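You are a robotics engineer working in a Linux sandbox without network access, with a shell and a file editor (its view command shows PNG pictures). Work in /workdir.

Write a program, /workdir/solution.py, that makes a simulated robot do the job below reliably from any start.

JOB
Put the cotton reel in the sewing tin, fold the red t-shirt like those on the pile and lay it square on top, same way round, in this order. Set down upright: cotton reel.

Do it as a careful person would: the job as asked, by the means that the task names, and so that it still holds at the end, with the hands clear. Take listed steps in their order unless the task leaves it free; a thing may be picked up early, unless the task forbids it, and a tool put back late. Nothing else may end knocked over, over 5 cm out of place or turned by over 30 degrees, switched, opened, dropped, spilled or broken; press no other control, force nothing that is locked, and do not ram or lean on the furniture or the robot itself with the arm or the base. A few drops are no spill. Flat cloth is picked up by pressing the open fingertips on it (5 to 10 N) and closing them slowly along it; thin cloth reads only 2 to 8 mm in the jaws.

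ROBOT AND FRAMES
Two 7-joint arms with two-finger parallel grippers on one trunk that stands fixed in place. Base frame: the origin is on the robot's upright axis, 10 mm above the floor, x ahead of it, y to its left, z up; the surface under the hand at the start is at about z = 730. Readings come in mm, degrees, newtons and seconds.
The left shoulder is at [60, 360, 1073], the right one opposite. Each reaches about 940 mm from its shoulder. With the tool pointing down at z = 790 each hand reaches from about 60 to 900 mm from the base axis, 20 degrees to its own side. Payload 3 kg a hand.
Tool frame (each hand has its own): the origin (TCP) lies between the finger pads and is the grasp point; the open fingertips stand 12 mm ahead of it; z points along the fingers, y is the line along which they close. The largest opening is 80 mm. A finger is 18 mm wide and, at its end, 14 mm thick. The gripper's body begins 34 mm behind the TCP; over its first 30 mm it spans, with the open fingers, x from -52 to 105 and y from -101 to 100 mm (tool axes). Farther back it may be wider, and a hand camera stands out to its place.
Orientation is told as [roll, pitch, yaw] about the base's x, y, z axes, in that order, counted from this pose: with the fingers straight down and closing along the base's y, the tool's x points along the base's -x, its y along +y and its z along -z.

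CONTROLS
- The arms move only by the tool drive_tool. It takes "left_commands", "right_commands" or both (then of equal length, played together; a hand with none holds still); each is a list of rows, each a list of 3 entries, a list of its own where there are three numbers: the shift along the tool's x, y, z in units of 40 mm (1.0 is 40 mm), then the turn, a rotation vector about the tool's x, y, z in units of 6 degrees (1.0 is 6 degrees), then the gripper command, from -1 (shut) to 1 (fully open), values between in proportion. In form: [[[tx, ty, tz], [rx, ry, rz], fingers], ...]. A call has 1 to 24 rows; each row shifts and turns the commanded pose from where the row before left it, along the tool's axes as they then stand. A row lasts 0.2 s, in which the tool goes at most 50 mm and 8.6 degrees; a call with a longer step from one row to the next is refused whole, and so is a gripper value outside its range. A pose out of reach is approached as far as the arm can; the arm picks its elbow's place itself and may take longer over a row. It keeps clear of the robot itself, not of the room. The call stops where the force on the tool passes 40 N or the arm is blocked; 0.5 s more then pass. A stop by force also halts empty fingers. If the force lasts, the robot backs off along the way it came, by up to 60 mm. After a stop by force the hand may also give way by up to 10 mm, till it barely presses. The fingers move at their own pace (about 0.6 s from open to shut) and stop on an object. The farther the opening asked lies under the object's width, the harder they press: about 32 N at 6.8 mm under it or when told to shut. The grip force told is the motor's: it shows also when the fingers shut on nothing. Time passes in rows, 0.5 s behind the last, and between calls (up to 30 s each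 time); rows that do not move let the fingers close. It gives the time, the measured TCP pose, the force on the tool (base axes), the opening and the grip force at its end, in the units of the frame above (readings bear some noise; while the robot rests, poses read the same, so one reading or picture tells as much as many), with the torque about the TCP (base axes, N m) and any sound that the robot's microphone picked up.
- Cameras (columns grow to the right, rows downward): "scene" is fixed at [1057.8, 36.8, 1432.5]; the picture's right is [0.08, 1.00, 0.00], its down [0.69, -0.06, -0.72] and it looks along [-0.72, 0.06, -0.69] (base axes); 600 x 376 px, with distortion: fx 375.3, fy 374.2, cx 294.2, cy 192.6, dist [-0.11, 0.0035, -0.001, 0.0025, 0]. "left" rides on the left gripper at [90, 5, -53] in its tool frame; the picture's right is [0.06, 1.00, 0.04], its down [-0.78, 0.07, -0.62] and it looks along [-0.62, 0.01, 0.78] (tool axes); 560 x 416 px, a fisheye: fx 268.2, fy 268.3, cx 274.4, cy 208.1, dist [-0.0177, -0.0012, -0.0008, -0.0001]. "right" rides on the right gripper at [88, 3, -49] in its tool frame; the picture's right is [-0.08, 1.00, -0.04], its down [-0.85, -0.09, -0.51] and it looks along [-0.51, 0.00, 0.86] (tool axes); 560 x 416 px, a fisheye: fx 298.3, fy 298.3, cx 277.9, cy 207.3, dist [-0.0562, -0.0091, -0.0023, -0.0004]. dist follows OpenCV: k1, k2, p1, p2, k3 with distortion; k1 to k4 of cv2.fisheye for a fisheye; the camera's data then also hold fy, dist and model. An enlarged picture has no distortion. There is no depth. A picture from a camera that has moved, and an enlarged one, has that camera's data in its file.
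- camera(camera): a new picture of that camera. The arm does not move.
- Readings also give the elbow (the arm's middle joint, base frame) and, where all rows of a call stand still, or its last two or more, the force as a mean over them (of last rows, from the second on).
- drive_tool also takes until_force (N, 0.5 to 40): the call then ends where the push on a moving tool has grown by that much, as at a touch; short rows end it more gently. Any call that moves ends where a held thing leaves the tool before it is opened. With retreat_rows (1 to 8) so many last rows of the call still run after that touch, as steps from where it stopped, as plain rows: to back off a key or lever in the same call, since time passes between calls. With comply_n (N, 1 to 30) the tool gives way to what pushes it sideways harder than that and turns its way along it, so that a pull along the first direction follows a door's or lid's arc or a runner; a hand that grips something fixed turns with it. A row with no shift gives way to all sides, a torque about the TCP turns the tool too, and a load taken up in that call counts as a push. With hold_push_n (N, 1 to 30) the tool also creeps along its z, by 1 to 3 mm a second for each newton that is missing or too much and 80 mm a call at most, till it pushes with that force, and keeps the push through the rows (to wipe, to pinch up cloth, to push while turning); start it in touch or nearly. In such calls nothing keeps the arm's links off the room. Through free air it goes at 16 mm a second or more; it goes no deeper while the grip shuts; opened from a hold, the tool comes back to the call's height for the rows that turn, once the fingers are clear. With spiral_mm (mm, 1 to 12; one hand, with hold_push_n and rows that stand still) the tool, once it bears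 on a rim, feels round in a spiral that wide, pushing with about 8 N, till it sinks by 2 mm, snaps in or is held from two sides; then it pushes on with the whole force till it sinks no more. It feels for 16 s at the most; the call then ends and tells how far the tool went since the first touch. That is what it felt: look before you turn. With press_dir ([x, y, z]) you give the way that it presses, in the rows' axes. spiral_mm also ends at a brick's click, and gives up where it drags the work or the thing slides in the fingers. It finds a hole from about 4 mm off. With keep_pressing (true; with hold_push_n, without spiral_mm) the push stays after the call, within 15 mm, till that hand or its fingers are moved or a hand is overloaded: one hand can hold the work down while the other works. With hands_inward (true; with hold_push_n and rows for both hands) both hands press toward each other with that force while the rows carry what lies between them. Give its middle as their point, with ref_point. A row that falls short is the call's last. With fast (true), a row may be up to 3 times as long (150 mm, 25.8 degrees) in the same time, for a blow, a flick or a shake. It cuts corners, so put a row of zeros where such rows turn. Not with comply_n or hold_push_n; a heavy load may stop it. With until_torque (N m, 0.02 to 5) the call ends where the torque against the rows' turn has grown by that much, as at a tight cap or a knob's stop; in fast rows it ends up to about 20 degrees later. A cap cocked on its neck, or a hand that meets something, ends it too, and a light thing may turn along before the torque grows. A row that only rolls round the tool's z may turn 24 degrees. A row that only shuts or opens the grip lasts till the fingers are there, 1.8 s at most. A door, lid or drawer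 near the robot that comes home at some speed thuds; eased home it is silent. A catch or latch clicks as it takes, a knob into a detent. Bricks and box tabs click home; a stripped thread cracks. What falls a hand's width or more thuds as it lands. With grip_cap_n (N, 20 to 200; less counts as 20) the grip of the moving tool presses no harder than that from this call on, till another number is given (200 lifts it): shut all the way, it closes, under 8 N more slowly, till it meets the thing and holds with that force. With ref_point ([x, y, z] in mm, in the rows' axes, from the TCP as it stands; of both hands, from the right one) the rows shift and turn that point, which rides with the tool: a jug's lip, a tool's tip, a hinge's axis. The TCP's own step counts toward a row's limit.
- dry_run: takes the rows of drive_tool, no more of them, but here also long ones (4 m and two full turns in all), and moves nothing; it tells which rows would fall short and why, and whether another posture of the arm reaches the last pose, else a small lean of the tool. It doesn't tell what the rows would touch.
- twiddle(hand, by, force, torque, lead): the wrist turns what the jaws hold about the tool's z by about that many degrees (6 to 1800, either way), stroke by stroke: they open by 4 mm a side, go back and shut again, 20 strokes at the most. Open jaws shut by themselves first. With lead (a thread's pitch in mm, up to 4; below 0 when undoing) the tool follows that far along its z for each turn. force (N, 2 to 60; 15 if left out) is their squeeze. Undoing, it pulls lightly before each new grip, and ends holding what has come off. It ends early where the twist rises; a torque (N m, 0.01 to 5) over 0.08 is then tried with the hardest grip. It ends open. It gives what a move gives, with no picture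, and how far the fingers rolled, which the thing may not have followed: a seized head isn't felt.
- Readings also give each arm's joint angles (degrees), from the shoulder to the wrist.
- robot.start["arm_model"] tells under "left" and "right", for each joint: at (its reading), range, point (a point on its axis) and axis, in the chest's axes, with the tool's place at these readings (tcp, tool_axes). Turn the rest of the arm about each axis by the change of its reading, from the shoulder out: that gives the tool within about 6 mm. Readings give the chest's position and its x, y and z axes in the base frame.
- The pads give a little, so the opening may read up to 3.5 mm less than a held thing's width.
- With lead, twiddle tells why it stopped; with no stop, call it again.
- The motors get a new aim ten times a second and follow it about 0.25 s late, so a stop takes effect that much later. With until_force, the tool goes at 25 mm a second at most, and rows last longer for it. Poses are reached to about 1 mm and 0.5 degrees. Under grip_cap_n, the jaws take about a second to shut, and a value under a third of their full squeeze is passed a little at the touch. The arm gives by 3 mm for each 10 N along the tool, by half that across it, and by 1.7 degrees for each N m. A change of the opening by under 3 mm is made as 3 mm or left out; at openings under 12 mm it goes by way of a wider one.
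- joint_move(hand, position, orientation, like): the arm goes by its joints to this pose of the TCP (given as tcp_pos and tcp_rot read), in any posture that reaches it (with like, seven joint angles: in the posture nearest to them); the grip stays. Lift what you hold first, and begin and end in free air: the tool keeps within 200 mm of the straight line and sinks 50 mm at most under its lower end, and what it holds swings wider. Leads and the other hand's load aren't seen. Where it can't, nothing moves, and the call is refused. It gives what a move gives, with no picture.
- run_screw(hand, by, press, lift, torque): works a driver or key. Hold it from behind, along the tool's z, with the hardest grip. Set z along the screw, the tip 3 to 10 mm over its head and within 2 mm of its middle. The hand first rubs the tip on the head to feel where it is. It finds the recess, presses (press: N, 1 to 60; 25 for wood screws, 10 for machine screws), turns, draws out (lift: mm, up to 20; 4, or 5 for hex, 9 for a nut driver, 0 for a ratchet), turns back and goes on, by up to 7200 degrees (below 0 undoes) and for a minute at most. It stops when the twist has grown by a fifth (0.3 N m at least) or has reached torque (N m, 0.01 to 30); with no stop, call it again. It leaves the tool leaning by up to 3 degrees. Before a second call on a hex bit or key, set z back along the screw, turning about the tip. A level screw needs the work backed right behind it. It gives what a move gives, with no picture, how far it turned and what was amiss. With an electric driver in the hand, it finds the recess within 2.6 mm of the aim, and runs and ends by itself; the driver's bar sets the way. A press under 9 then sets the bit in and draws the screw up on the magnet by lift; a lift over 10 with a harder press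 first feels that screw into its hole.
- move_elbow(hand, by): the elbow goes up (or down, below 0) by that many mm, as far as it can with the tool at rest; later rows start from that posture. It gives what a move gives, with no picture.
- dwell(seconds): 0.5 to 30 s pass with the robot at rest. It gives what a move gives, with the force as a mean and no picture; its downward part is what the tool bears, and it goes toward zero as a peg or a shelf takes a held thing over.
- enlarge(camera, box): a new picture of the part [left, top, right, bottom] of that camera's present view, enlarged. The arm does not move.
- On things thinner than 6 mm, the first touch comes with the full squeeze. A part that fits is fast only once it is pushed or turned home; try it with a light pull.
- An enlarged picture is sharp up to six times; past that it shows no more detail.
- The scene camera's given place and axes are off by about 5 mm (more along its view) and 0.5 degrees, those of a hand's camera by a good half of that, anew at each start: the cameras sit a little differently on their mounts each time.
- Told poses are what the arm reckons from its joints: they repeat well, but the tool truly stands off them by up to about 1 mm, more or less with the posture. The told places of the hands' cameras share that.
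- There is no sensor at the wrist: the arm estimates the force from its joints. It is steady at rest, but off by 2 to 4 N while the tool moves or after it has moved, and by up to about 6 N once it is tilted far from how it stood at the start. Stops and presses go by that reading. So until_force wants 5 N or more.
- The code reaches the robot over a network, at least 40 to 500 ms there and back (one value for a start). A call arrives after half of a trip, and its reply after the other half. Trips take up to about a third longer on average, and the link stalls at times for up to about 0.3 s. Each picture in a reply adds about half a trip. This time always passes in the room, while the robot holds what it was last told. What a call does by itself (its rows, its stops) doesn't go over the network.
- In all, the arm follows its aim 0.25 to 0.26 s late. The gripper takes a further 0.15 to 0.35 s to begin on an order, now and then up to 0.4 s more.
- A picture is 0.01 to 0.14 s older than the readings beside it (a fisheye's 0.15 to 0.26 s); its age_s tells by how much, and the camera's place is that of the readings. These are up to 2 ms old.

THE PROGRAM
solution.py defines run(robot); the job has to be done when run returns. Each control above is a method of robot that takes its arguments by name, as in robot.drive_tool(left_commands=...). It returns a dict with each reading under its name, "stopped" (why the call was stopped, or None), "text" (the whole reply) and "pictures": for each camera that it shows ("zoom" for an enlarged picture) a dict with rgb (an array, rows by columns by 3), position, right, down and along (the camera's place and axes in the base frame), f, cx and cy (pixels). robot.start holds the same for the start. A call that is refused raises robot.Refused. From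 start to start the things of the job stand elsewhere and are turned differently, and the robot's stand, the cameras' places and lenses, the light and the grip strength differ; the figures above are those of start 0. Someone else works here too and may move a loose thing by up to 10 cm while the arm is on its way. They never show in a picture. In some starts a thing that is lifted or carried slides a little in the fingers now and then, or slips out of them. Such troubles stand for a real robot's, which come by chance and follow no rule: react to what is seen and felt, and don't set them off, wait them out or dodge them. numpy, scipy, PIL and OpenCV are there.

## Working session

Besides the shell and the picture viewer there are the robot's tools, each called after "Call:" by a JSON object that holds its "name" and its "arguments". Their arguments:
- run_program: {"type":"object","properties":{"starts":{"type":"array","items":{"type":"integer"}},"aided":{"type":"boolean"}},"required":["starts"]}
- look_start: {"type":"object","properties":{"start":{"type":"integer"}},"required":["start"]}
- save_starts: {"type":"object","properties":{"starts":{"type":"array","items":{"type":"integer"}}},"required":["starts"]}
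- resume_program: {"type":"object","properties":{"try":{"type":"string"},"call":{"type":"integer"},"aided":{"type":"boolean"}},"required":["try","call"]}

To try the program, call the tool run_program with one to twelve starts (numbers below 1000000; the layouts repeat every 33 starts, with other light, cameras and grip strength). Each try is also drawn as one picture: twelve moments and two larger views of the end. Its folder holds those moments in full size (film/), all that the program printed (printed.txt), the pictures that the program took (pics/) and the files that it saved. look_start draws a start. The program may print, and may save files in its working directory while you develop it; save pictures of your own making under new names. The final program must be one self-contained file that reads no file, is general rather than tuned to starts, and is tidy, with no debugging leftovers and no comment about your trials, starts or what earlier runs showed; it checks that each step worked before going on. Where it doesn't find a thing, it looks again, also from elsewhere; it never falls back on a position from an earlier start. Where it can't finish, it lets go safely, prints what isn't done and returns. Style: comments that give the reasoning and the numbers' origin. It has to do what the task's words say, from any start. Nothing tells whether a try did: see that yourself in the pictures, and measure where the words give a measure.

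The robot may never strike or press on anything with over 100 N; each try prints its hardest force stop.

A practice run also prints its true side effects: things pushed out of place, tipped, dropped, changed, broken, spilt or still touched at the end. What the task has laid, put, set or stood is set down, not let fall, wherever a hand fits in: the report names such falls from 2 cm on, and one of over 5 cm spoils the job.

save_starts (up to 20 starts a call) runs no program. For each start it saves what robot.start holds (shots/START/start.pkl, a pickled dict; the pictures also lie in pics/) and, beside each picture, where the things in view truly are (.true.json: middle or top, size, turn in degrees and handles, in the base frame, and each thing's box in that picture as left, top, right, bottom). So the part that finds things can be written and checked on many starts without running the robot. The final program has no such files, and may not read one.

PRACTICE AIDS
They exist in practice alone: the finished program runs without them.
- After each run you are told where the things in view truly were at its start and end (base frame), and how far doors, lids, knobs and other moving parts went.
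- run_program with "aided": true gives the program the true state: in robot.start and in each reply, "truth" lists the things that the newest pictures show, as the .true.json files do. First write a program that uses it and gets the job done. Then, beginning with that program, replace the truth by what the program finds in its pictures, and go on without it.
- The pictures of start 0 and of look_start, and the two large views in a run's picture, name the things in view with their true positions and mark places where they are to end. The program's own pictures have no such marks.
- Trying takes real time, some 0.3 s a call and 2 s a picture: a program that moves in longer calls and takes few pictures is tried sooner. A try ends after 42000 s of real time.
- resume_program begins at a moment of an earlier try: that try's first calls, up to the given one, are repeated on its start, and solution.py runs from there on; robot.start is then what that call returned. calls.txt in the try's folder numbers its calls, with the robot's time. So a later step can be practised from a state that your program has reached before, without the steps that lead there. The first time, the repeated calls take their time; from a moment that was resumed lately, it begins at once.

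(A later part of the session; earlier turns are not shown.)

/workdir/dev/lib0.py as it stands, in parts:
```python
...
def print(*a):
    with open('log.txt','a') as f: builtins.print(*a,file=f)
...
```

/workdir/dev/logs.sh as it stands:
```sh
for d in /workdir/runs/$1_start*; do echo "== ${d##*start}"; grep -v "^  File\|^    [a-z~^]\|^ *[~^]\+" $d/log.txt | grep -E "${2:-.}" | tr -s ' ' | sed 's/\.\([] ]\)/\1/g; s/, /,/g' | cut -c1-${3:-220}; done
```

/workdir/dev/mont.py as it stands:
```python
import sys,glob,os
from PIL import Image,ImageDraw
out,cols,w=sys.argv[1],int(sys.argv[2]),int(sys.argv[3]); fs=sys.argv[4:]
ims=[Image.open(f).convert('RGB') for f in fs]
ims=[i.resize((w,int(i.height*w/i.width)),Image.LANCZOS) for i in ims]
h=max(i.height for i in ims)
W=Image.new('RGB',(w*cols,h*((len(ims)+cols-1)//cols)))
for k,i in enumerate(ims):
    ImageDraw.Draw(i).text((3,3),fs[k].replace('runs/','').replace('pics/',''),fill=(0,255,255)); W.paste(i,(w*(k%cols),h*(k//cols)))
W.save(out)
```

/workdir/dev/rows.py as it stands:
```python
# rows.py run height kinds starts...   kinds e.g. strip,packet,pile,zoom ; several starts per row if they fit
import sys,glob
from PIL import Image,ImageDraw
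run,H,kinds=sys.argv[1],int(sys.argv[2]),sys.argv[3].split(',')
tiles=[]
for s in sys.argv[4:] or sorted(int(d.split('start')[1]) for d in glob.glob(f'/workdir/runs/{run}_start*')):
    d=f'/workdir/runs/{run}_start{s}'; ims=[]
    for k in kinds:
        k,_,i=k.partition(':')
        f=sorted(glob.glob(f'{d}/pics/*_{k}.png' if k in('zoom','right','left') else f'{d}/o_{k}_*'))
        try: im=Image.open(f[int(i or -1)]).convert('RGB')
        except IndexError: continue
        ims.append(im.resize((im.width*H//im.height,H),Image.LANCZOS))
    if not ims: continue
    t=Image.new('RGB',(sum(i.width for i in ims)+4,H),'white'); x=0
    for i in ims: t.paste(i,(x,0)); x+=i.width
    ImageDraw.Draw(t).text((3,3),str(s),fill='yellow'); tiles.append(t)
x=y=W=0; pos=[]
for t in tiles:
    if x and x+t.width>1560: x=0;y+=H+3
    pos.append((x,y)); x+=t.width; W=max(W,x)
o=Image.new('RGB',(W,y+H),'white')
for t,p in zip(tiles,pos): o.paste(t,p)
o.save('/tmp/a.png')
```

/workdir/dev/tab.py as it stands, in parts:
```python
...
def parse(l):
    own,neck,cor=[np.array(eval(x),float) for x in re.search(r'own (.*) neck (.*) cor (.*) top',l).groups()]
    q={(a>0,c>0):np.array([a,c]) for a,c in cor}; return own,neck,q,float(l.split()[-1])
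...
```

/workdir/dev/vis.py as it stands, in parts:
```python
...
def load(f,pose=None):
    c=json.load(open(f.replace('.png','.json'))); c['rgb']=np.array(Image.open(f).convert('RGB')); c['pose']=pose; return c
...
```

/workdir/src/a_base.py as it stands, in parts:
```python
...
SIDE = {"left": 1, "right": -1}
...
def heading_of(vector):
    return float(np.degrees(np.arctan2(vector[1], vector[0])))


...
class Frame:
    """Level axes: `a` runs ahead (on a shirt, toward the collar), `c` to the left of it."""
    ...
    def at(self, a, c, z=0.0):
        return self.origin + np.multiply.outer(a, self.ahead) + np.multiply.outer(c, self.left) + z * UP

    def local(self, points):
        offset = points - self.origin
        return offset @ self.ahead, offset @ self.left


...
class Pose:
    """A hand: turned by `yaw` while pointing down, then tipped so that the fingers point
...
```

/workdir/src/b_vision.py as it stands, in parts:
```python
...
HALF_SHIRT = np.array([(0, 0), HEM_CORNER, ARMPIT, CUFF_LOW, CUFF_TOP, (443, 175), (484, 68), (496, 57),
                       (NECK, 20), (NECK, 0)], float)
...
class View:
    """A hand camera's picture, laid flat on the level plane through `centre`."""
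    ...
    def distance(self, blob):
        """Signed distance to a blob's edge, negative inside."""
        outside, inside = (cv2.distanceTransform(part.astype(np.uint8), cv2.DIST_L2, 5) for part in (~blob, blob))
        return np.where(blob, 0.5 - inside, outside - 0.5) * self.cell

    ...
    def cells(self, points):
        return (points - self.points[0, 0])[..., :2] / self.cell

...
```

Call:
{"name": "run_program", "arguments": {"starts": [192,193,194,195,196,197,168,177,179,172,182,170], "aided": true}}

```text
start 192: the program ran to its end; ended at 491 s after 259 calls; force stops 0; side effects: none; picture: runs/041_start192/film.png
truly, at the start (base frame, mm): cotton reel middle [492.0, 10.0, 774.0], turned 6.0 degrees; sewing tin top [801.0, -145.0, 752.0], turned 2.0 degrees; red t-shirt middle [612.0, 312.0, 750.0], its own corners (two of the hem, then the upper outer ends) [[419.0, 60.0, 750.0], [309.0, 407.0, 751.0], [650.0, 612.0, 751.0], [816.0, 89.0, 751.0]], the middle of its top edge [825.0, 380.0, 750.0], 100% lying open; folded red t-shirt middle [580.0, -216.0, 800.0], turned -84.0 degrees; folded red t-shirt middle [578.0, -219.0, 779.0], turned -83.0 degrees; folded red t-shirt middle [585.0, -226.0, 758.0], turned -86.0 degrees; sewing tin middle [801.0, -145.0, 775.0], turned 2.0 degrees
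truly, at the end (base frame, mm): cotton reel middle [804.0, -143.0, 778.0], turned 5.0 degrees; sewing tin top [801.0, -145.0, 752.0], turned 2.0 degrees; red t-shirt middle [573.0, -209.0, 823.0], its own corners (two of the hem, then the upper outer ends) [[663.0, -154.0, 815.0], [672.0, -240.0, 814.0], [620.0, -159.0, 824.0], [633.0, -249.0, 827.0]], the middle of its top edge [698.0, -178.0, 807.0], 28% lying open; folded red t-shirt middle [580.0, -216.0, 800.0], turned -84.0 degrees; folded red t-shirt middle [578.0, -219.0, 779.0], turned -83.0 degrees; folded red t-shirt middle [585.0, -226.0, 758.0], turned -86.0 degrees; sewing tin middle [801.0, -145.0, 775.0], turned 2.0 degrees
Done: the reel stands in the tin and the folded t-shirt lies on the pile.

start 193: the program ran to its end; ended at 498 s after 280 calls; force stops 0; side effects: none; picture: runs/041_start193/film.png
truly, at the start (base frame, mm): cotton reel middle [424.0, -54.0, 768.0], turned 17.0 degrees; sewing tin top [631.0, -311.0, 747.0], turned 6.0 degrees; red t-shirt middle [619.0, 218.0, 745.0], its own corners (two of the hem, then the upper outer ends) [[343.0, 61.0, 744.0], [377.0, 424.0, 745.0], [770.0, 480.0, 745.0], [720.0, -67.0, 745.0]], the middle of its top edge [842.0, 198.0, 744.0], 100% lying open; folded red t-shirt middle [390.0, -261.0, 794.0], turned -101.0 degrees; folded red t-shirt middle [388.0, -261.0, 773.0], turned -100.0 degrees; sewing tin middle [631.0, -311.0, 769.0], turned 6.0 degrees; folded red t-shirt middle [392.0, -270.0, 753.0], turned -102.0 degrees
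truly, at the end (base frame, mm): cotton reel middle [631.0, -313.0, 772.0], turned 16.0 degrees; sewing tin top [631.0, -311.0, 747.0], turned 6.0 degrees; red t-shirt middle [390.0, -261.0, 818.0], its own corners (two of the hem, then the upper outer ends) [[492.0, -237.0, 824.0], [455.0, -348.0, 808.0], [451.0, -242.0, 820.0], [446.0, -304.0, 820.0]], the middle of its top edge [510.0, -281.0, 804.0], 26% lying open; sewing tin middle [631.0, -311.0, 769.0], turned 6.0 degrees; folded red t-shirt middle [390.0, -261.0, 794.0], turned -101.0 degrees; folded red t-shirt middle [388.0, -261.0, 773.0], turned -100.0 degrees; folded red t-shirt middle [392.0, -270.0, 753.0], turned -102.0 degrees
Done: the reel stands in the tin and the folded t-shirt lies on the pile.

start 194: the program ran to its end; ended at 458 s after 256 calls; force stops 0; side effects: none; picture: runs/041_start194/film.png
truly, at the start (base frame, mm): cotton reel middle [510.0, -66.0, 769.0], turned 13.0 degrees; sewing tin top [731.0, -204.0, 749.0], turned -26.0 degrees; red t-shirt middle [666.0, 162.0, 747.0], its own corners (two of the hem, then the upper outer ends) [[385.0, 15.0, 747.0], [433.0, 377.0, 748.0], [828.0, 418.0, 748.0], [756.0, -126.0, 748.0]], the middle of its top edge [888.0, 133.0, 746.0], 100% lying open; folded red t-shirt middle [421.0, -230.0, 797.0], turned -99.0 degrees; folded red t-shirt middle [423.0, -227.0, 776.0], turned -98.0 degrees; sewing tin middle [731.0, -204.0, 771.0], turned -26.0 degrees; folded red t-shirt middle [426.0, -235.0, 755.0], turned -101.0 degrees
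truly, at the end (base frame, mm): cotton reel middle [732.0, -201.0, 773.0], turned 12.0 degrees; sewing tin top [731.0, -204.0, 749.0], turned -26.0 degrees; red t-shirt middle [408.0, -227.0, 819.0], its own corners (two of the hem, then the upper outer ends) [[517.0, -197.0, 822.0], [509.0, -291.0, 818.0], [467.0, -207.0, 822.0], [443.0, -269.0, 824.0]], the middle of its top edge [533.0, -233.0, 809.0], 28% lying open; folded red t-shirt middle [421.0, -230.0, 797.0], turned -99.0 degrees; folded red t-shirt middle [423.0, -227.0, 776.0], turned -98.0 degrees; sewing tin middle [731.0, -204.0, 771.0], turned -26.0 degrees; folded red t-shirt middle [426.0, -235.0, 755.0], turned -101.0 degrees
Done: the reel stands in the tin and the folded t-shirt lies on the pile.

start 195: the program ran to its end; ended at 32 s after 17 calls; force stops 0; side effects: none; picture: runs/041_start195/film.png
truly, at the start (base frame, mm): cotton reel middle [338.0, -13.0, 753.0], turned -4.0 degrees; sewing tin top [675.0, -182.0, 734.0], turned 41.0 degrees; red t-shirt middle [600.0, 243.0, 733.0], its own corners (two of the hem, then the upper outer ends) [[334.0, 69.0, 732.0], [347.0, 434.0, 733.0], [736.0, 513.0, 733.0], [718.0, -36.0, 733.0]], the middle of its top edge [824.0, 235.0, 732.0], 100% lying open; sewing tin middle [675.0, -182.0, 755.0], turned 41.0 degrees; folded red t-shirt middle [392.0, -238.0, 782.0], turned -95.0 degrees; folded red t-shirt middle [394.0, -236.0, 761.0], turned -93.0 degrees; folded red t-shirt middle [397.0, -244.0, 741.0], turned -96.0 degrees
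truly, at the end (base frame, mm): cotton reel middle [338.0, -13.0, 753.0], turned -4.0 degrees; sewing tin top [675.0, -182.0, 734.0], turned 41.0 degrees; red t-shirt middle [600.0, 243.0, 733.0], its own corners (two of the hem, then the upper outer ends) [[334.0, 69.0, 732.0], [347.0, 434.0, 733.0], [736.0, 513.0, 733.0], [718.0, -36.0, 733.0]], the middle of its top edge [824.0, 235.0, 732.0], 100% lying open; folded red t-shirt middle [392.0, -238.0, 782.0], turned -95.0 degrees; sewing tin middle [675.0, -182.0, 755.0], turned 41.0 degrees; folded red t-shirt middle [394.0, -236.0, 761.0], turned -93.0 degrees; folded red t-shirt middle [397.0, -244.0, 741.0], turned -96.0 degrees
Not done: find the things; put the cotton reel in the sewing tin; fold the t-shirt; lay it square on the pile. Reason: no spread t-shirt was found.

start 196: the program ran to its end; ended at 526 s after 273 calls; force stops 0; side effects: none; picture: runs/041_start196/film.png
truly, at the start (base frame, mm): cotton reel middle [347.0, -14.0, 765.0], turned 8.0 degrees; sewing tin top [811.0, -106.0, 746.0], turned 34.0 degrees; red t-shirt middle [575.0, 261.0, 744.0], its own corners (two of the hem, then the upper outer ends) [[359.0, 29.0, 743.0], [283.0, 385.0, 744.0], [641.0, 556.0, 745.0], [756.0, 20.0, 745.0]], the middle of its top edge [794.0, 308.0, 743.0], 100% lying open; sewing tin middle [811.0, -106.0, 766.0], turned 34.0 degrees; folded red t-shirt middle [486.0, -204.0, 794.0], turned -75.0 degrees; folded red t-shirt middle [486.0, -199.0, 773.0], turned -74.0 degrees; folded red t-shirt middle [494.0, -204.0, 752.0], turned -77.0 degrees
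truly, at the end (base frame, mm): cotton reel middle [814.0, -107.0, 769.0], turned 9.0 degrees; sewing tin top [811.0, -106.0, 746.0], turned 34.0 degrees; red t-shirt middle [476.0, -202.0, 817.0], its own corners (two of the hem, then the upper outer ends) [[555.0, -118.0, 809.0], [585.0, -197.0, 811.0], [504.0, -139.0, 818.0], [531.0, -250.0, 818.0]], the middle of its top edge [603.0, -173.0, 804.0], 27% lying open; folded red t-shirt middle [486.0, -204.0, 794.0], turned -75.0 degrees; folded red t-shirt middle [486.0, -199.0, 773.0], turned -74.0 degrees; folded red t-shirt middle [494.0, -204.0, 752.0], turned -77.0 degrees; sewing tin middle [811.0, -106.0, 766.0], turned 34.0 degrees
Done: the reel stands in the tin and the folded t-shirt lies on the pile.

start 197: the program ran to its end; ended at 527 s after 270 calls; force stops 0; side effects: none; picture: runs/041_start197/film.png
truly, at the start (base frame, mm): cotton reel middle [361.0, -143.0, 755.0], turned -13.0 degrees; sewing tin top [687.0, -246.0, 735.0], turned -10.0 degrees; red t-shirt middle [597.0, 130.0, 734.0], its own corners (two of the hem, then the upper outer ends) [[333.0, -47.0, 733.0], [341.0, 318.0, 734.0], [729.0, 402.0, 734.0], [718.0, -147.0, 734.0]], the middle of its top edge [821.0, 126.0, 733.0], 100% lying open; folded red t-shirt middle [390.0, -323.0, 783.0], turned -91.0 degrees; folded red t-shirt middle [392.0, -320.0, 762.0], turned -90.0 degrees; folded red t-shirt middle [396.0, -327.0, 742.0], turned -92.0 degrees; sewing tin middle [687.0, -246.0, 755.0], turned -10.0 degrees
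truly, at the end (base frame, mm): cotton reel middle [688.0, -247.0, 759.0], turned -12.0 degrees; sewing tin top [687.0, -246.0, 735.0], turned -10.0 degrees; red t-shirt middle [382.0, -326.0, 806.0], its own corners (two of the hem, then the upper outer ends) [[501.0, -268.0, 803.0], [492.0, -382.0, 801.0], [424.0, -295.0, 803.0], [416.0, -396.0, 810.0]], the middle of its top edge [505.0, -317.0, 800.0], 28% lying open; folded red t-shirt middle [390.0, -323.0, 783.0], turned -91.0 degrees; sewing tin middle [687.0, -246.0, 755.0], turned -10.0 degrees; folded red t-shirt middle [392.0, -320.0, 762.0], turned -90.0 degrees; folded red t-shirt middle [396.0, -327.0, 742.0], turned -92.0 degrees
Done: the reel stands in the tin and the folded t-shirt lies on the pile.

start 168: the program ran to its end; ended at 360 s after 199 calls; force stops 0; side effects: none; picture: runs/041_start168/film.png
truly, at the start (base frame, mm): cotton reel middle [422.0, 16.0, 772.0], turned 18.0 degrees; sewing tin top [813.0, -153.0, 754.0], turned 2.0 degrees; red t-shirt middle [687.0, 285.0, 752.0], its own corners (two of the hem, then the upper outer ends) [[399.0, 152.0, 751.0], [465.0, 511.0, 752.0], [862.0, 532.0, 752.0], [763.0, -8.0, 752.0]], the middle of its top edge [908.0, 244.0, 751.0], 100% lying open; folded red t-shirt middle [425.0, -160.0, 802.0], turned -105.0 degrees; folded red t-shirt middle [422.0, -160.0, 781.0], turned -104.0 degrees; folded red t-shirt middle [426.0, -169.0, 760.0], turned -107.0 degrees; sewing tin middle [813.0, -153.0, 774.0], turned 2.0 degrees
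truly, at the end (base frame, mm): cotton reel middle [813.0, -154.0, 776.0], turned 96.0 degrees; sewing tin top [813.0, -153.0, 754.0], turned 2.0 degrees; red t-shirt middle [689.0, 153.0, 757.0], its own corners (two of the hem, then the upper outer ends) [[437.0, 187.0, 763.0], [452.0, 227.0, 762.0], [810.0, 81.0, 772.0], [818.0, 185.0, 765.0]], the middle of its top edge [903.0, 95.0, 751.0], 52% lying open; folded red t-shirt middle [425.0, -160.0, 802.0], turned -105.0 degrees; folded red t-shirt middle [422.0, -160.0, 781.0], turned -104.0 degrees; folded red t-shirt middle [426.0, -169.0, 760.0], turned -107.0 degrees
Not done: fold the t-shirt; lay it square on the pile. Reason: a pose was out of reach.

start 177: the program ran to its end; ended at 557 s after 249 calls; force stops 0; side effects: none; picture: runs/041_start177/film.png
truly, at the start (base frame, mm): cotton reel middle [262.0, -103.0, 757.0], turned -30.0 degrees; sewing tin top [695.0, -387.0, 736.0], turned -37.0 degrees; red t-shirt middle [624.0, 63.0, 735.0], its own corners (two of the hem, then the upper outer ends) [[375.0, -134.0, 734.0], [355.0, 230.0, 735.0], [735.0, 344.0, 735.0], [767.0, -203.0, 735.0]], the middle of its top edge [848.0, 76.0, 734.0], 100% lying open; folded red t-shirt middle [371.0, -388.0, 784.0], turned -101.0 degrees; folded red t-shirt middle [368.0, -389.0, 764.0], turned -100.0 degrees; folded red t-shirt middle [373.0, -398.0, 743.0], turned -102.0 degrees; sewing tin middle [695.0, -387.0, 757.0], turned -37.0 degrees
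truly, at the end (base frame, mm): cotton reel middle [699.0, -389.0, 761.0], turned -32.0 degrees; sewing tin top [695.0, -387.0, 736.0], turned -37.0 degrees; red t-shirt middle [369.0, -386.0, 807.0], its own corners (two of the hem, then the upper outer ends) [[471.0, -350.0, 800.0], [438.0, -466.0, 809.0], [424.0, -354.0, 809.0], [416.0, -422.0, 808.0]], the middle of its top edge [489.0, -407.0, 794.0], 28% lying open; sewing tin middle [695.0, -387.0, 757.0], turned -37.0 degrees; folded red t-shirt middle [371.0, -388.0, 784.0], turned -101.0 degrees; folded red t-shirt middle [368.0, -389.0, 764.0], turned -100.0 degrees; folded red t-shirt middle [373.0, -398.0, 743.0], turned -102.0 degrees
Done: the reel stands in the tin and the folded t-shirt lies on the pile.

start 179: the program ran to its end; ended at 538 s after 279 calls; force stops 0; side effects: none; picture: runs/041_start179/film.png
truly, at the start (base frame, mm): cotton reel middle [398.0, 35.0, 757.0], turned 1.0 degrees; sewing tin top [692.0, -231.0, 737.0], turned -20.0 degrees; red t-shirt middle [706.0, 301.0, 735.0], its own corners (two of the hem, then the upper outer ends) [[469.0, 89.0, 735.0], [427.0, 452.0, 736.0], [800.0, 588.0, 736.0], [864.0, 43.0, 736.0]], the middle of its top edge [928.0, 327.0, 735.0], 100% lying open; folded red t-shirt middle [470.0, -194.0, 785.0], turned -101.0 degrees; folded red t-shirt middle [467.0, -194.0, 764.0], turned -100.0 degrees; folded red t-shirt middle [472.0, -203.0, 743.0], turned -103.0 degrees; sewing tin middle [692.0, -231.0, 760.0], turned -20.0 degrees
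truly, at the end (base frame, mm): cotton reel middle [695.0, -234.0, 761.0], turned 1.0 degrees; sewing tin top [692.0, -231.0, 737.0], turned -20.0 degrees; red t-shirt middle [472.0, -187.0, 807.0], its own corners (two of the hem, then the upper outer ends) [[593.0, -130.0, 801.0], [568.0, -231.0, 804.0], [525.0, -155.0, 801.0], [512.0, -237.0, 809.0]], the middle of its top edge [593.0, -200.0, 792.0], 27% lying open; sewing tin middle [692.0, -231.0, 760.0], turned -20.0 degrees; folded red t-shirt middle [470.0, -194.0, 785.0], turned -101.0 degrees; folded red t-shirt middle [467.0, -194.0, 764.0], turned -100.0 degrees; folded red t-shirt middle [472.0, -203.0, 743.0], turned -103.0 degrees
Done: the reel stands in the tin and the folded t-shirt lies on the pile.

start 172: the program ran to its end; ended at 474 s after 250 calls; force stops 0; side effects: none; picture: runs/041_start172/film.png
truly, at the start (base frame, mm): cotton reel middle [479.0, -124.0, 767.0], turned -3.0 degrees; sewing tin top [658.0, -310.0, 748.0], turned -9.0 degrees; red t-shirt middle [684.0, 193.0, 746.0], its own corners (two of the hem, then the upper outer ends) [[409.0, 34.0, 746.0], [441.0, 397.0, 747.0], [834.0, 455.0, 747.0], [786.0, -92.0, 747.0]], the middle of its top edge [907.0, 173.0, 746.0], 100% lying open; folded red t-shirt middle [411.0, -299.0, 796.0], turned -99.0 degrees; folded red t-shirt middle [413.0, -297.0, 775.0], turned -98.0 degrees; folded red t-shirt middle [416.0, -305.0, 754.0], turned -101.0 degrees; sewing tin middle [658.0, -310.0, 771.0], turned -9.0 degrees
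truly, at the end (base frame, mm): cotton reel middle [662.0, -312.0, 771.0], turned -3.0 degrees; sewing tin top [658.0, -310.0, 748.0], turned -9.0 degrees; red t-shirt middle [411.0, -291.0, 820.0], its own corners (two of the hem, then the upper outer ends) [[528.0, -245.0, 812.0], [521.0, -357.0, 814.0], [471.0, -263.0, 825.0], [447.0, -338.0, 822.0]], the middle of its top edge [528.0, -302.0, 807.0], 27% lying open; sewing tin middle [658.0, -310.0, 771.0], turned -9.0 degrees; folded red t-shirt middle [411.0, -299.0, 796.0], turned -99.0 degrees; folded red t-shirt middle [413.0, -297.0, 775.0], turned -98.0 degrees; folded red t-shirt middle [416.0, -305.0, 754.0], turned -101.0 degrees
Done: the reel stands in the tin and the folded t-shirt lies on the pile.

start 182: the program ran to its end; ended at 513 s after 266 calls; force stops 0; side effects: none; picture: runs/041_start182/film.png
truly, at the start (base frame, mm): cotton reel middle [445.0, -20.0, 768.0], turned -9.0 degrees; sewing tin top [795.0, -255.0, 748.0], turned 37.0 degrees; red t-shirt middle [650.0, 170.0, 747.0], its own corners (two of the hem, then the upper outer ends) [[369.0, 27.0, 746.0], [419.0, 387.0, 746.0], [801.0, 305.0, 769.0], [741.0, -114.0, 746.0]], the middle of its top edge [871.0, 145.0, 746.0], 100% lying open; folded red t-shirt middle [416.0, -234.0, 796.0], turned -100.0 degrees; folded red t-shirt middle [417.0, -232.0, 775.0], turned -99.0 degrees; sewing tin middle [795.0, -255.0, 768.0], turned 37.0 degrees; folded red t-shirt middle [419.0, -240.0, 755.0], turned -101.0 degrees
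truly, at the end (base frame, mm): cotton reel middle [793.0, -256.0, 772.0], turned -10.0 degrees; sewing tin top [795.0, -255.0, 748.0], turned 37.0 degrees; red t-shirt middle [405.0, -221.0, 817.0], its own corners (two of the hem, then the upper outer ends) [[517.0, -186.0, 812.0], [488.0, -336.0, 816.0], [463.0, -209.0, 812.0], [451.0, -261.0, 816.0]], the middle of its top edge [534.0, -206.0, 808.0], 32% lying open; folded red t-shirt middle [415.0, -234.0, 796.0], turned -100.0 degrees; sewing tin middle [795.0, -255.0, 768.0], turned 37.0 degrees; folded red t-shirt middle [417.0, -232.0, 775.0], turned -99.0 degrees; folded red t-shirt middle [419.0, -240.0, 755.0], turned -101.0 degrees
Done: the reel stands in the tin and the folded t-shirt lies on the pile.

start 170: the program ran to its end; ended at 547 s after 259 calls; force stops 0; side effects: none; picture: runs/041_start170/film.png
truly, at the start (base frame, mm): cotton reel middle [482.0, -18.0, 754.0], turned 27.0 degrees; sewing tin top [814.0, -181.0, 735.0], turned 24.0 degrees; red t-shirt middle [658.0, 272.0, 734.0], its own corners (two of the hem, then the upper outer ends) [[425.0, 56.0, 733.0], [376.0, 417.0, 734.0], [747.0, 561.0, 734.0], [820.0, 17.0, 734.0]], the middle of its top edge [880.0, 302.0, 733.0], 100% lying open; folded red t-shirt middle [529.0, -209.0, 783.0], turned -89.0 degrees; folded red t-shirt middle [527.0, -211.0, 762.0], turned -88.0 degrees; folded red t-shirt middle [533.0, -219.0, 742.0], turned -91.0 degrees; sewing tin middle [814.0, -181.0, 757.0], turned 24.0 degrees
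truly, at the end (base frame, mm): cotton reel middle [814.0, -184.0, 758.0], turned 26.0 degrees; sewing tin top [814.0, -181.0, 735.0], turned 24.0 degrees; red t-shirt middle [526.0, -207.0, 806.0], its own corners (two of the hem, then the upper outer ends) [[633.0, -157.0, 799.0], [621.0, -263.0, 805.0], [560.0, -176.0, 804.0], [578.0, -250.0, 810.0]], the middle of its top edge [648.0, -197.0, 792.0], 27% lying open; folded red t-shirt middle [529.0, -209.0, 783.0], turned -89.0 degrees; folded red t-shirt middle [527.0, -211.0, 762.0], turned -88.0 degrees; folded red t-shirt middle [533.0, -219.0, 742.0], turned -91.0 degrees; sewing tin middle [814.0, -181.0, 757.0], turned 24.0 degrees
Done: the reel stands in the tin and the folded t-shirt lies on the pile.
```

```bash
cd /workdir; python3 dev/tab.py 041; bash dev/logs.sh 041 'TROUBLE|STOP|SHORT|MISS|FAIL' 200 | head -60; python3 - <<'E'
import re,glob,numpy as np
exec(open('dev/tab.py').read().split('rows=[]')[0])
for f in sorted(glob.glob('runs/041_*/log.txt')):
    L=[l for l in open(f) if ' END own' in l or 'TOUCH' in l]
    if not L: continue
    out=[]
    for l in L:
        O,N,Q,T=parse(l); cr=(Q[0,1]+Q[0,0])/2
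        out.append('neck %3d %3d cr %4d %3d sk %3d sh %3d w%d top %d'%(N[0],N[1],*cr,Q[0,1][0]-Q[0,0][0],(Q[1,1][1]+Q[1,0][1])/2,Q[1,1][1]-Q[1,0][1],T))
    print(f[14:17],' | '.join(out))
E
python3 dev/rows.py 041 200 packet,pile,zoom:0,zoom
```

```text
start pileH | pack LxW neckc creaseSkew top | END neck a c, crease a c skew w, shoulder c w, top | seen a c dh LxW
 170  -0 | 237x203  10   0 30 | 117   6, -108 -1  -1 186,  -1 196, 36 | 235x211 [-1 -1] 20 0.2 0 0
 172 -10 | 239x205  -2  -6 37 | 115   8, -108 -4 -17 182,   5 196, 37 | 236x206 [4 3] 28 1.9 25 0
 177 -12 | 238x204   6  11 35 | 119  -9, -108  0  11 193,  -7 196, 37 | 239x212 [ 3 -3] 26 -1.8 0 0
 179 -12 | 240x211  10   7 33 | 119   7, -106 -1   4 194,   6 208, 34 | 235x217 [ 5 -1] 21 1.6 25 0
 182 -11 | 241x215  18  -3 38 | 112  36, -121 -4 -16 200,  18 234, 34 | 250x232 [-10 5] 18 4.6 0 0
 192   4 | 237x200   9  -1 32 | 121  17, -110 -2  -4 189,   8 191, 38 | 241x205 [ 1 -0] 30 3.2 0 0
 193 -12 | 231x196   4  -3 40 | 121  -8, -107  2  10 185,  -8 188, 38 | 233x202 [ 3 -3] 20 -0.8 0 0
 194 -10 | 243x208  14   5 36 | 108   6, -120  1   5 196,  -3 190, 33 | 238x212 [-7 -7] 28 0.7 25 0
 196  13 | 243x209  -6   1 32 | 119 -15, -110  1   5 194,  -6 189, 35 | 243x200 [-5 -5] 30 -2.8 0 0
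 197  -2 | 250x211  17   4 32 | 116   4, -115  2   2 189,  -6 209, 36 | 245x213 [-1 -4] 28 -1.3 25 0
mean [ 8.000e+00  1.500e+00  3.450e+01  1.167e+02  5.200e+00 -1.112e+02
 -5.000e-01 -1.000e-01  1.908e+02  6.000e-01  1.997e+02  3.580e+01]
sd [ 7.5  4.9  3.   3.9 13.7  5.1  2.1  9.2  5.3  8.  13.4  1.7]
== 168
 #46 STOP in row 13 (right hand): the held thing left the tool; the commanded pose is now the measured
 TROUBLE it slipped out of the fingers ['<module>','stow_reel','carry_reel']
 #171 SHORT r (row 17: the arm would meet the other arm; short by 6.0 mm and 1.0 degrees) [ 23 11 -8 156 32 10 -118] [ 28 30 24 118 -24 34 -8]
 #172 SHORT r (row 1: the arm would meet the other arm; short by 35.0 mm and 4.0 degrees) [ 23 11 -8 156 32 10 -118] [ 28 30 24 118 -24 34 -8]
 TROUBLE a pose was out of reach ['fold_in_half','pinch','travel']
 #183 SHORT r (row 18: the arm would meet the other arm; short by 15.0 mm and 2.0 degrees) [ 11 10 2 157 22 9 -111] [ 32 33 21 117 -26 31 -6]
 #184 SHORT r (row 1: the arm would meet the other arm; short by 14.0 mm and 2.0 degrees) [ 11 10 2 157 22 9 -111] [ 32 33 21 117 -26 31 -6]
 TROUBLE a pose was out of reach ['fold_in_half','pinch','travel']
 #196 SHORT r (row 17: the arm would meet the other arm; short by 14.0 mm and 1.0 degrees) [ 30 11 -14 155 39 11 -124] [ 29 28 23 120 -20 34 -12]
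 #197 SHORT r (row 1: the arm would meet the other arm; short by 23.0 mm and 2.0 degrees) [ 30 11 -14 155 39 11 -124] [ 29 28 23 120 -20 34 -12]
 TROUBLE a pose was out of reach ['fold_in_half','pinch','travel']
== 170
== 172
== 177
== 179
== 182
 TROUBLE the t-shirt lies 32 mm off an edge of the pile ['lay_on_pile','cp','check_pile']
== 192
== 193
 #136 SHORT r (row 18: the arm would meet the other arm; short by 11.0 mm and 1.0 degrees) [ 59 6 -30 166 35 10 -106] [ 40 24 15 134 -26 20 -2]
 #137 SHORT r (row 1: the arm would meet the other arm; short by 10.0 mm and 1.0 degrees) [ 59 6 -30 166 35 10 -106] [ 40 24 15 134 -26 20 -2]
 TROUBLE a pose was out of reach ['fold_in_half','pinch','travel']
 #148 SHORT r (row 18: the arm would meet the other arm; short by 5.0 mm and 1.0 degrees) [ 56 6 -27 166 33 10 -105] [ 42 24 13 134 -24 19 -3]
 #149 SHORT r (row 1: the arm would meet the other arm; short by 6.0 mm and 1.0 degrees) [ 56 6 -27 166 33 10 -105] [ 42 24 13 134 -24 19 -3]
 TROUBLE a pose was out of reach ['fold_in_half','pinch','travel']
== 194
== 195
 TROUBLE no spread t-shirt was found ['<module>','take_stock','find_shirt']
== 196
== 197
170 neck 117   6 cr -108  -1 sk  -1 sh  -1 w196 top 36 | neck 119   9 cr -107   0 sk  -9 sh   2 w191 top 40 | neck 119  10 cr -107   0 sk  -8 sh   5 w188 top 39
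172 neck 115   8 cr -107  -4 sk -17 sh   5 w196 top 37 | neck 116  12 cr -110   0 sk -16 sh  10 w190 top 37 | neck 116  15 cr -110   0 sk -16 sh  11 w189 top 36
177 neck 119  -9 cr -107   0 sk  11 sh  -7 w196 top 37 | neck 120   1 cr -107   2 sk   1 sh  -7 w192 top 35 | neck 119   4 cr -108   1 sk   3 sh   0 w196 top 35
179 neck 119   7 cr -106  -1 sk   4 sh   6 w208 top 34 | neck 120  14 cr -105   3 sk  -2 sh   9 w211 top 34 | neck 122  18 cr -103   1 sk  -5 sh  12 w207 top 34
182 neck 112  36 cr -121  -4 sk -16 sh  18 w234 top 34 | neck 113  46 cr -120  -1 sk -27 sh  26 w222 top 34 | neck 112  48 cr -121  -2 sk -28 sh  29 w218 top 33
192 neck 121  17 cr -110  -1 sk  -4 sh   7 w191 top 38 | neck 121  24 cr -108   1 sk -13 sh  13 w187 top 36 | neck 121  25 cr -109   1 sk -12 sh  14 w185 top 36
193 neck 121  -8 cr -107   1 sk  10 sh  -8 w188 top 38 | neck 121   3 cr -105   3 sk   5 sh  -1 w179 top 37 | neck 122   3 cr -105   3 sk   5 sh   0 w179 top 37
194 neck 108   6 cr -119   1 sk   5 sh  -3 w190 top 33 | neck 110  12 cr -120   2 sk  -1 sh   1 w193 top 32 | neck 111  15 cr -119   0 sk  -1 sh   2 w189 top 33
196 neck 119 -15 cr -109   1 sk   5 sh  -5 w189 top 35 | neck 120  -5 cr -110   6 sk  -2 sh   3 w187 top 39 | neck 121   0 cr -110   3 sk  -3 sh   9 w188 top 37
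197 neck 116   4 cr -115   2 sk   2 sh  -6 w209 top 36 | neck 116   5 cr -114   2 sk   1 sh  -5 w206 top 36 | neck 115   8 cr -114   2 sk   1 sh  -5 w211 top 36
```

View /tmp/a.png

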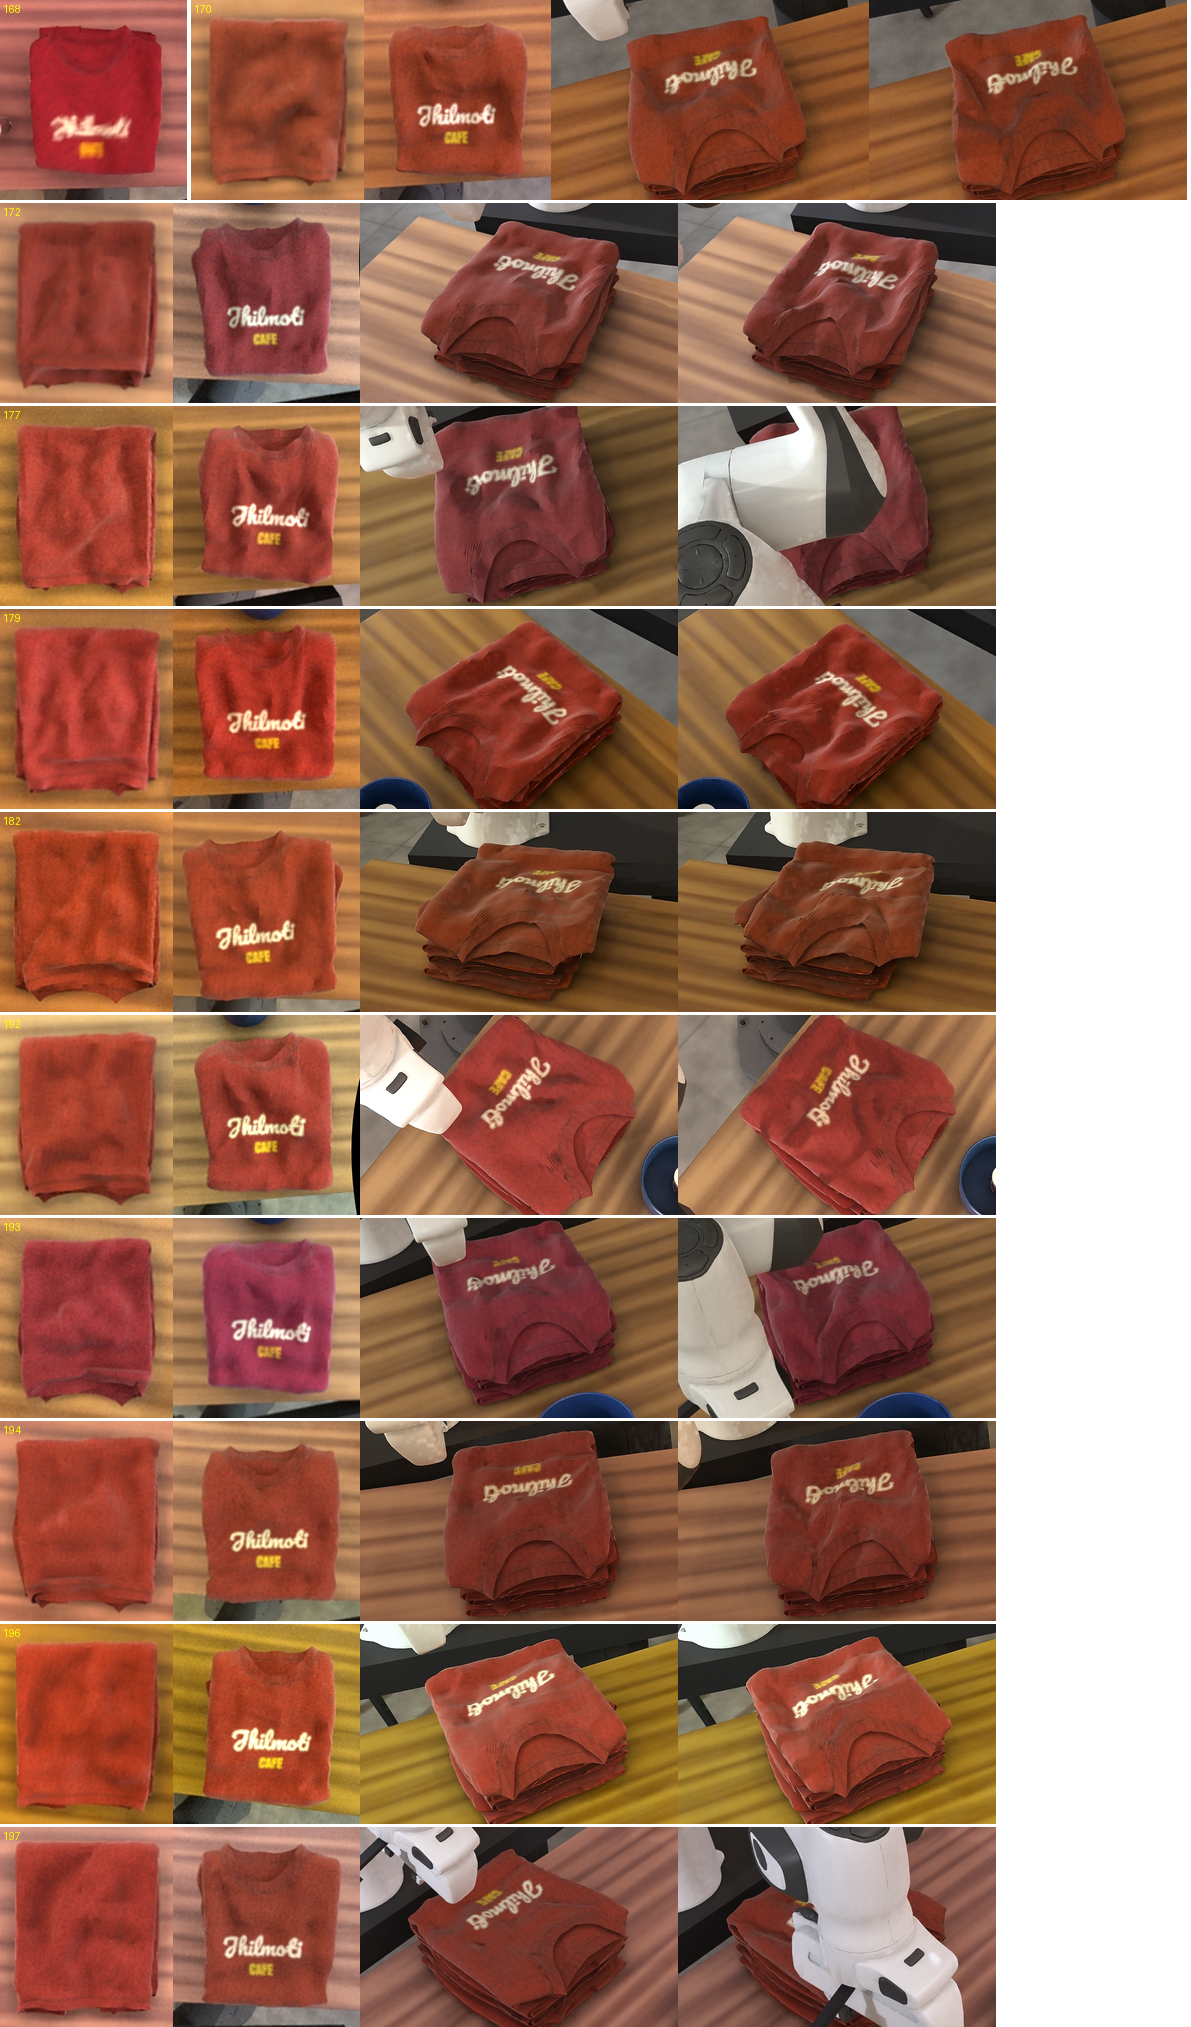

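```bash
cd /workdir && cat > dev/strips.py <<'E'
import re,glob,numpy as np,sys
exec(open('/workdir/dev/tab.py').read().split('rows=[]')[0])
for r in sys.argv[1:]:
  R=[]
  for f in sorted(glob.glob(f'/workdir/runs/{r}_*/log.txt')):
    L=open(f).read().split('\n'); S=[l for l in L if 'STRIP' in l]
    if not S or '(1,' in L[0]: continue
    O,N,Q,T=parse(S[-1]); F=[parse([l for l in L if k in l][-1]) for k in('FOLD-1','FOLD1')]
    O0,N0,Q0,T0=parse(S[0])
    v=[Q[0,1][1]-Q[0,0][1],Q[1,1][1]-Q[1,0][1],N[1]-(Q[1,1][1]+Q[1,0][1])/2,*O[:,1],T,F[0][0][0][1],F[0][0][3][1],F[0][1][1],F[1][0][1][1],F[1][0][2][1],F[1][1][1]]; R.append(v)
    print(r,f.split('start')[1][:-8],'hemW %3d shW %3d neck %3d | hemR %3d hemL %3d cuffL %3d cuffR %3d top %d | F1 hem %3d cuff %3d neck %3d F2 hem %3d cuff %3d neck %3d'%tuple(v),[l for l in L if 'see_strip' in l][-1].split()[-1],len(S))
  print(np.mean(R,0).round().astype(int),np.std(R,0).round().astype(int))
E
python3 dev/strips.py 032 035 041; python3 dev/rows.py 041 300 strip; cp /tmp/a.png /tmp/b.png; python3 dev/mont.py /tmp/c.png 4 380 runs/041_start195/pics/0*_left.png; python3 -c "
from PIL import Image
a,b=Image.open('/tmp/b.png'),Image.open('/tmp/c.png'); b=b.crop((0,0,b.width,282)); o=Image.new('RGB',(max(a.width,b.width),a.height+b.height)); o.paste(a); o.paste(b,(0,a.height)); o.save('/tmp/a.png')"
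```

```text
Traceback (most recent call last):
  File "/workdir/dev/strips.py", line 8, in <module>
    O,N,Q,T=parse(S[-1]); F=[parse([l for l in L if k in l][-1]) for k in('FOLD-1','FOLD1')]
                                   ~~~~~~~~~~~~~~~~~~~~~~~~^^^^
IndexError: list index out of range
```

View /tmp/a.png

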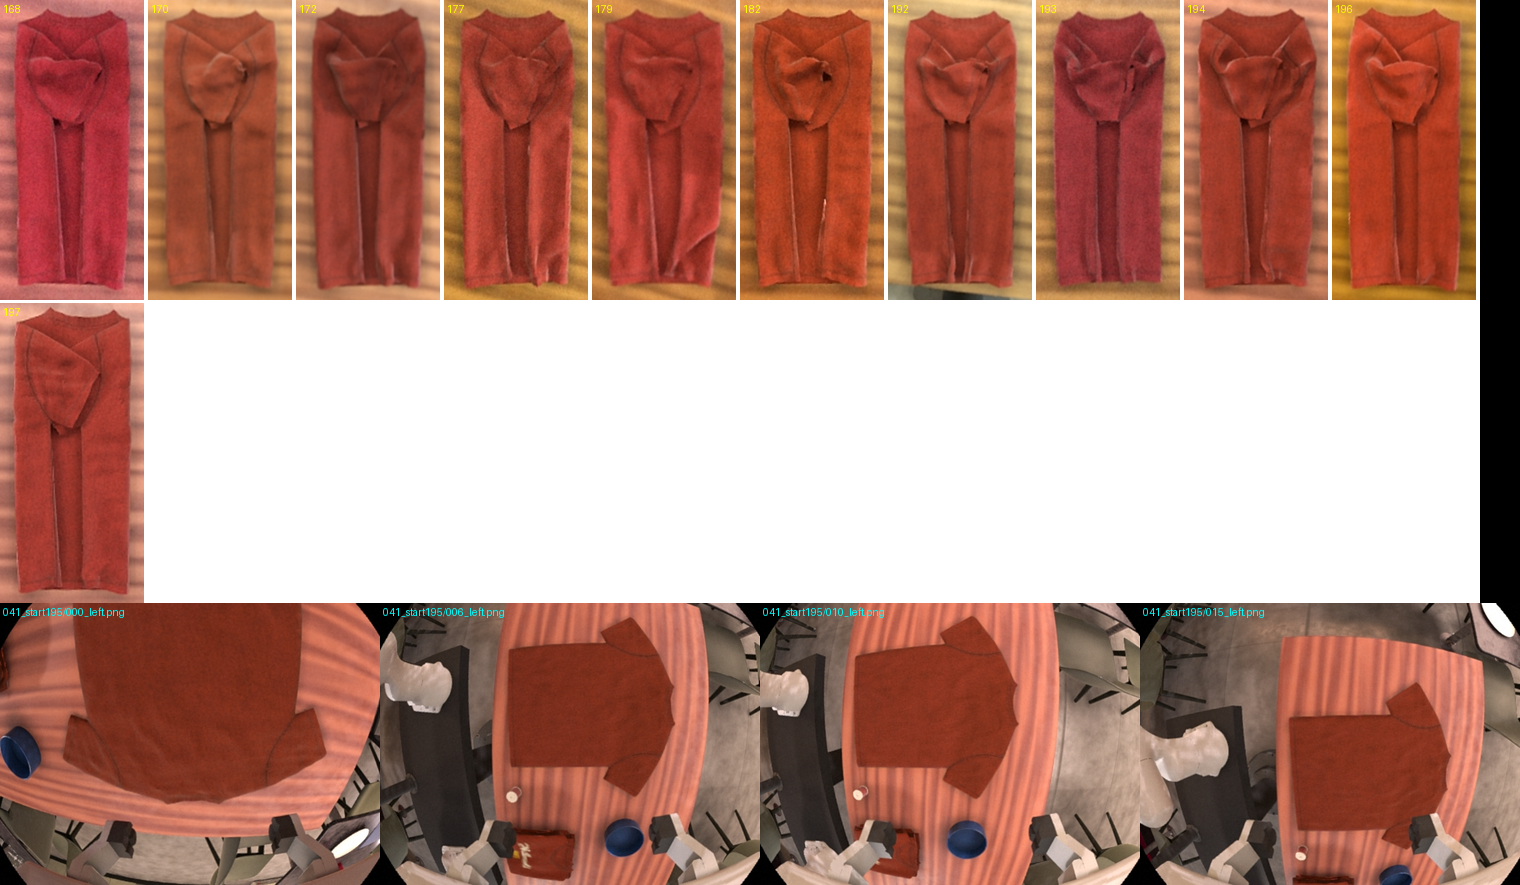

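```bash
cd /workdir && cat > dev/col.py <<'E'
import os
exec(open('/workdir/dev/vis.py').read())
def shots():
    for i in sorted(int(x) for x in os.listdir('/workdir/shots')):
        s=pickle.load(open(f'/workdir/shots/{i}/start.pkl','rb')); T={}
        for c in ('scene','left','right'):
            for t in json.load(open(f'/workdir/shots/{i}/pics/000_{c}.true.json'))['things']:
                if 'top' not in t and not (t['name'] in T and T[t['name']]['centre'][2]>t['centre'][2]): T[t['name']]=t
        for h in SIDE: yield f'{i}{h[0]}',dict(s['pictures'][h],pose=Pose(np.array(s[h+'_tcp_pos']),0)),T
def shirt_mask(v,T):
    s=T['red t-shirt']; o=np.array(s['own_corners']); m=o[:2].mean(0); F=Frame(m,heading_of(np.array(s['neck'])-m))
    P=F.at(*np.concatenate([HALF_SHIRT,(HALF_SHIRT*(1,-1))[::-1]]).T)
    return cv2.fillPoly(np.zeros(v.seen.shape,np.uint8),[v.cells(P)[:,::-1].round().astype(np.int32)],1)>0,F
if __name__=='__main__':
    R=[]
    for n,p,T in shots():
        if int(n[:-1])%33 in(4,11,17,21,22,24): continue
        v=View(p,np.array(T['red t-shirt']['centre']),420,3); M,F=shirt_mask(v,T); d=v.distance(M); a,c=F.local(v.points)
        C=(d<-10)&v.seen; W=(d>10)&(d<60)&v.seen&(a>10)&(a<480)
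        if C.sum()<500 or W.sum()<500: continue
        X=np.stack([v.red,v.green,v.blue],-1); R.append((n,X[C][::3],X[W][::2]))
    pickle.dump(R,open('/tmp/col.pkl','wb'))
E
python3 dev/col.py; python3 - <<'E'
import pickle,numpy as np
np.set_printoptions(precision=2,suppress=True,linewidth=200)
R=pickle.load(open('/tmp/col.pkl','rb')); print(len(R))
C=np.array([np.median(r[1],0) for r in R]); W=np.array([np.median(r[2],0) for r in R])
for name,w in [('r',(1,0,0)),('g',(0,1,0)),('b',(0,0,1)),('r-g',(1,-1,0)),('g-b',(0,1,-1)),('redness',(1,-1.5,.5)),('1,-1.25,.25',(1,-1.25,.25)),('1,-1.25,0',(1,-1.25,0)),('1,-1.5,0',(1,-1.5,0)),('1,-1.4,.15',(1,-1.4,.15)),('1,-2,0',(1,-2,0))]:
    q=[0,2,50,98,100]
    sep=np.array([(np.percentile(r[1]@w,5)-np.percentile(r[2]@w,90))/(np.median(r[1]@w)-np.median(r[2]@w)) for r in R])
    print('%12s'%name,'C',np.percentile(C@w,q),'W',np.percentile(W@w,q),'d',np.percentile((C-W)@w,q),'sep',np.percentile(sep,[0,2,10,50]),[R[i][0] for i in sep.argsort()[:4]])
E
```

```text
164
           r C [4.44 4.62 4.93 5.21 5.44] W [4.63 4.79 5.08 5.38 5.55] d [-0.48 -0.41 -0.16  0.09  0.14] sep [-44.69 -13.87   0.08   2.02] ['1009r', '1013r', '25r', '1024r']
           g C [3.63 3.7  4.05 4.38 4.49] W [4.38 4.42 4.75 5.04 5.18] d [-1.04 -0.99 -0.7  -0.4  -0.31] sep [1.2  1.24 1.28 1.39] ['1031l', '12l', '1058l', '31l']
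           b C [3.16 3.34 3.94 4.41 4.66] W [3.73 3.81 4.38 4.83 4.94] d [-1.02 -0.92 -0.41  0.14  0.2 ] sep [-66.35  -1.87   1.36   1.69] ['12r', '1038r', '30l', '28r']
         r-g C [0.61 0.64 0.86 1.17 1.26] W [0.09 0.17 0.33 0.54 0.58] d [0.22 0.27 0.53 0.82 0.88] sep [0.1  0.33 0.48 0.67] ['7r', '102r', '38r', '9r']
         g-b C [-0.29 -0.27  0.11  0.56  0.86] W [0.   0.08 0.36 0.88 1.  ] d [-0.94 -0.79 -0.27  0.19  0.3 ] sep [-7.33 -4.73  0.03  1.3 ] ['1015l', '38r', '1009r', '1036r']
     redness C [0.41 0.5  0.8  1.27 1.34] W [-0.25 -0.17  0.17  0.45  0.51] d [0.24 0.29 0.66 1.15 1.22] sep [0.28 0.4  0.58 0.74] ['7r', '38r', '102r', '102l']
 1,-1.25,.25 C [0.55 0.59 0.83 1.21 1.28] W [-0.03 -0.    0.24  0.49  0.55] d [0.25 0.3  0.59 0.98 1.03] sep [0.21 0.39 0.55 0.71] ['7r', '102r', '38r', '102l']
   1,-1.25,0 C [-0.47 -0.42 -0.16  0.21  0.34] W [-1.12 -1.06 -0.86 -0.61 -0.55] d [0.34 0.4  0.71 1.04 1.12] sep [0.05 0.3  0.43 0.63] ['7r', '38r', '9r', '102r']
    1,-1.5,0 C [-1.56 -1.47 -1.17 -0.75 -0.58] W [-2.38 -2.31 -2.05 -1.74 -1.68] d [0.45 0.49 0.88 1.29 1.36] sep [0.01 0.24 0.39 0.59] ['7r', '38r', '25r', '9r']
  1,-1.4,.15 C [-0.51 -0.44 -0.18  0.24  0.34] W [-1.21 -1.16 -0.91 -0.64 -0.57] d [0.35 0.42 0.75 1.13 1.2 ] sep [0.09 0.32 0.46 0.65] ['7r', '38r', '102r', '9r']
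      1,-2,0 C [-3.81 -3.67 -3.18 -2.61 -2.43] W [-4.88 -4.81 -4.41 -3.97 -3.91] d [0.63 0.69 1.23 1.79 1.83] sep [-0.02  0.16  0.34  0.55] ['7r', '38r', '25r', '1019r']
```

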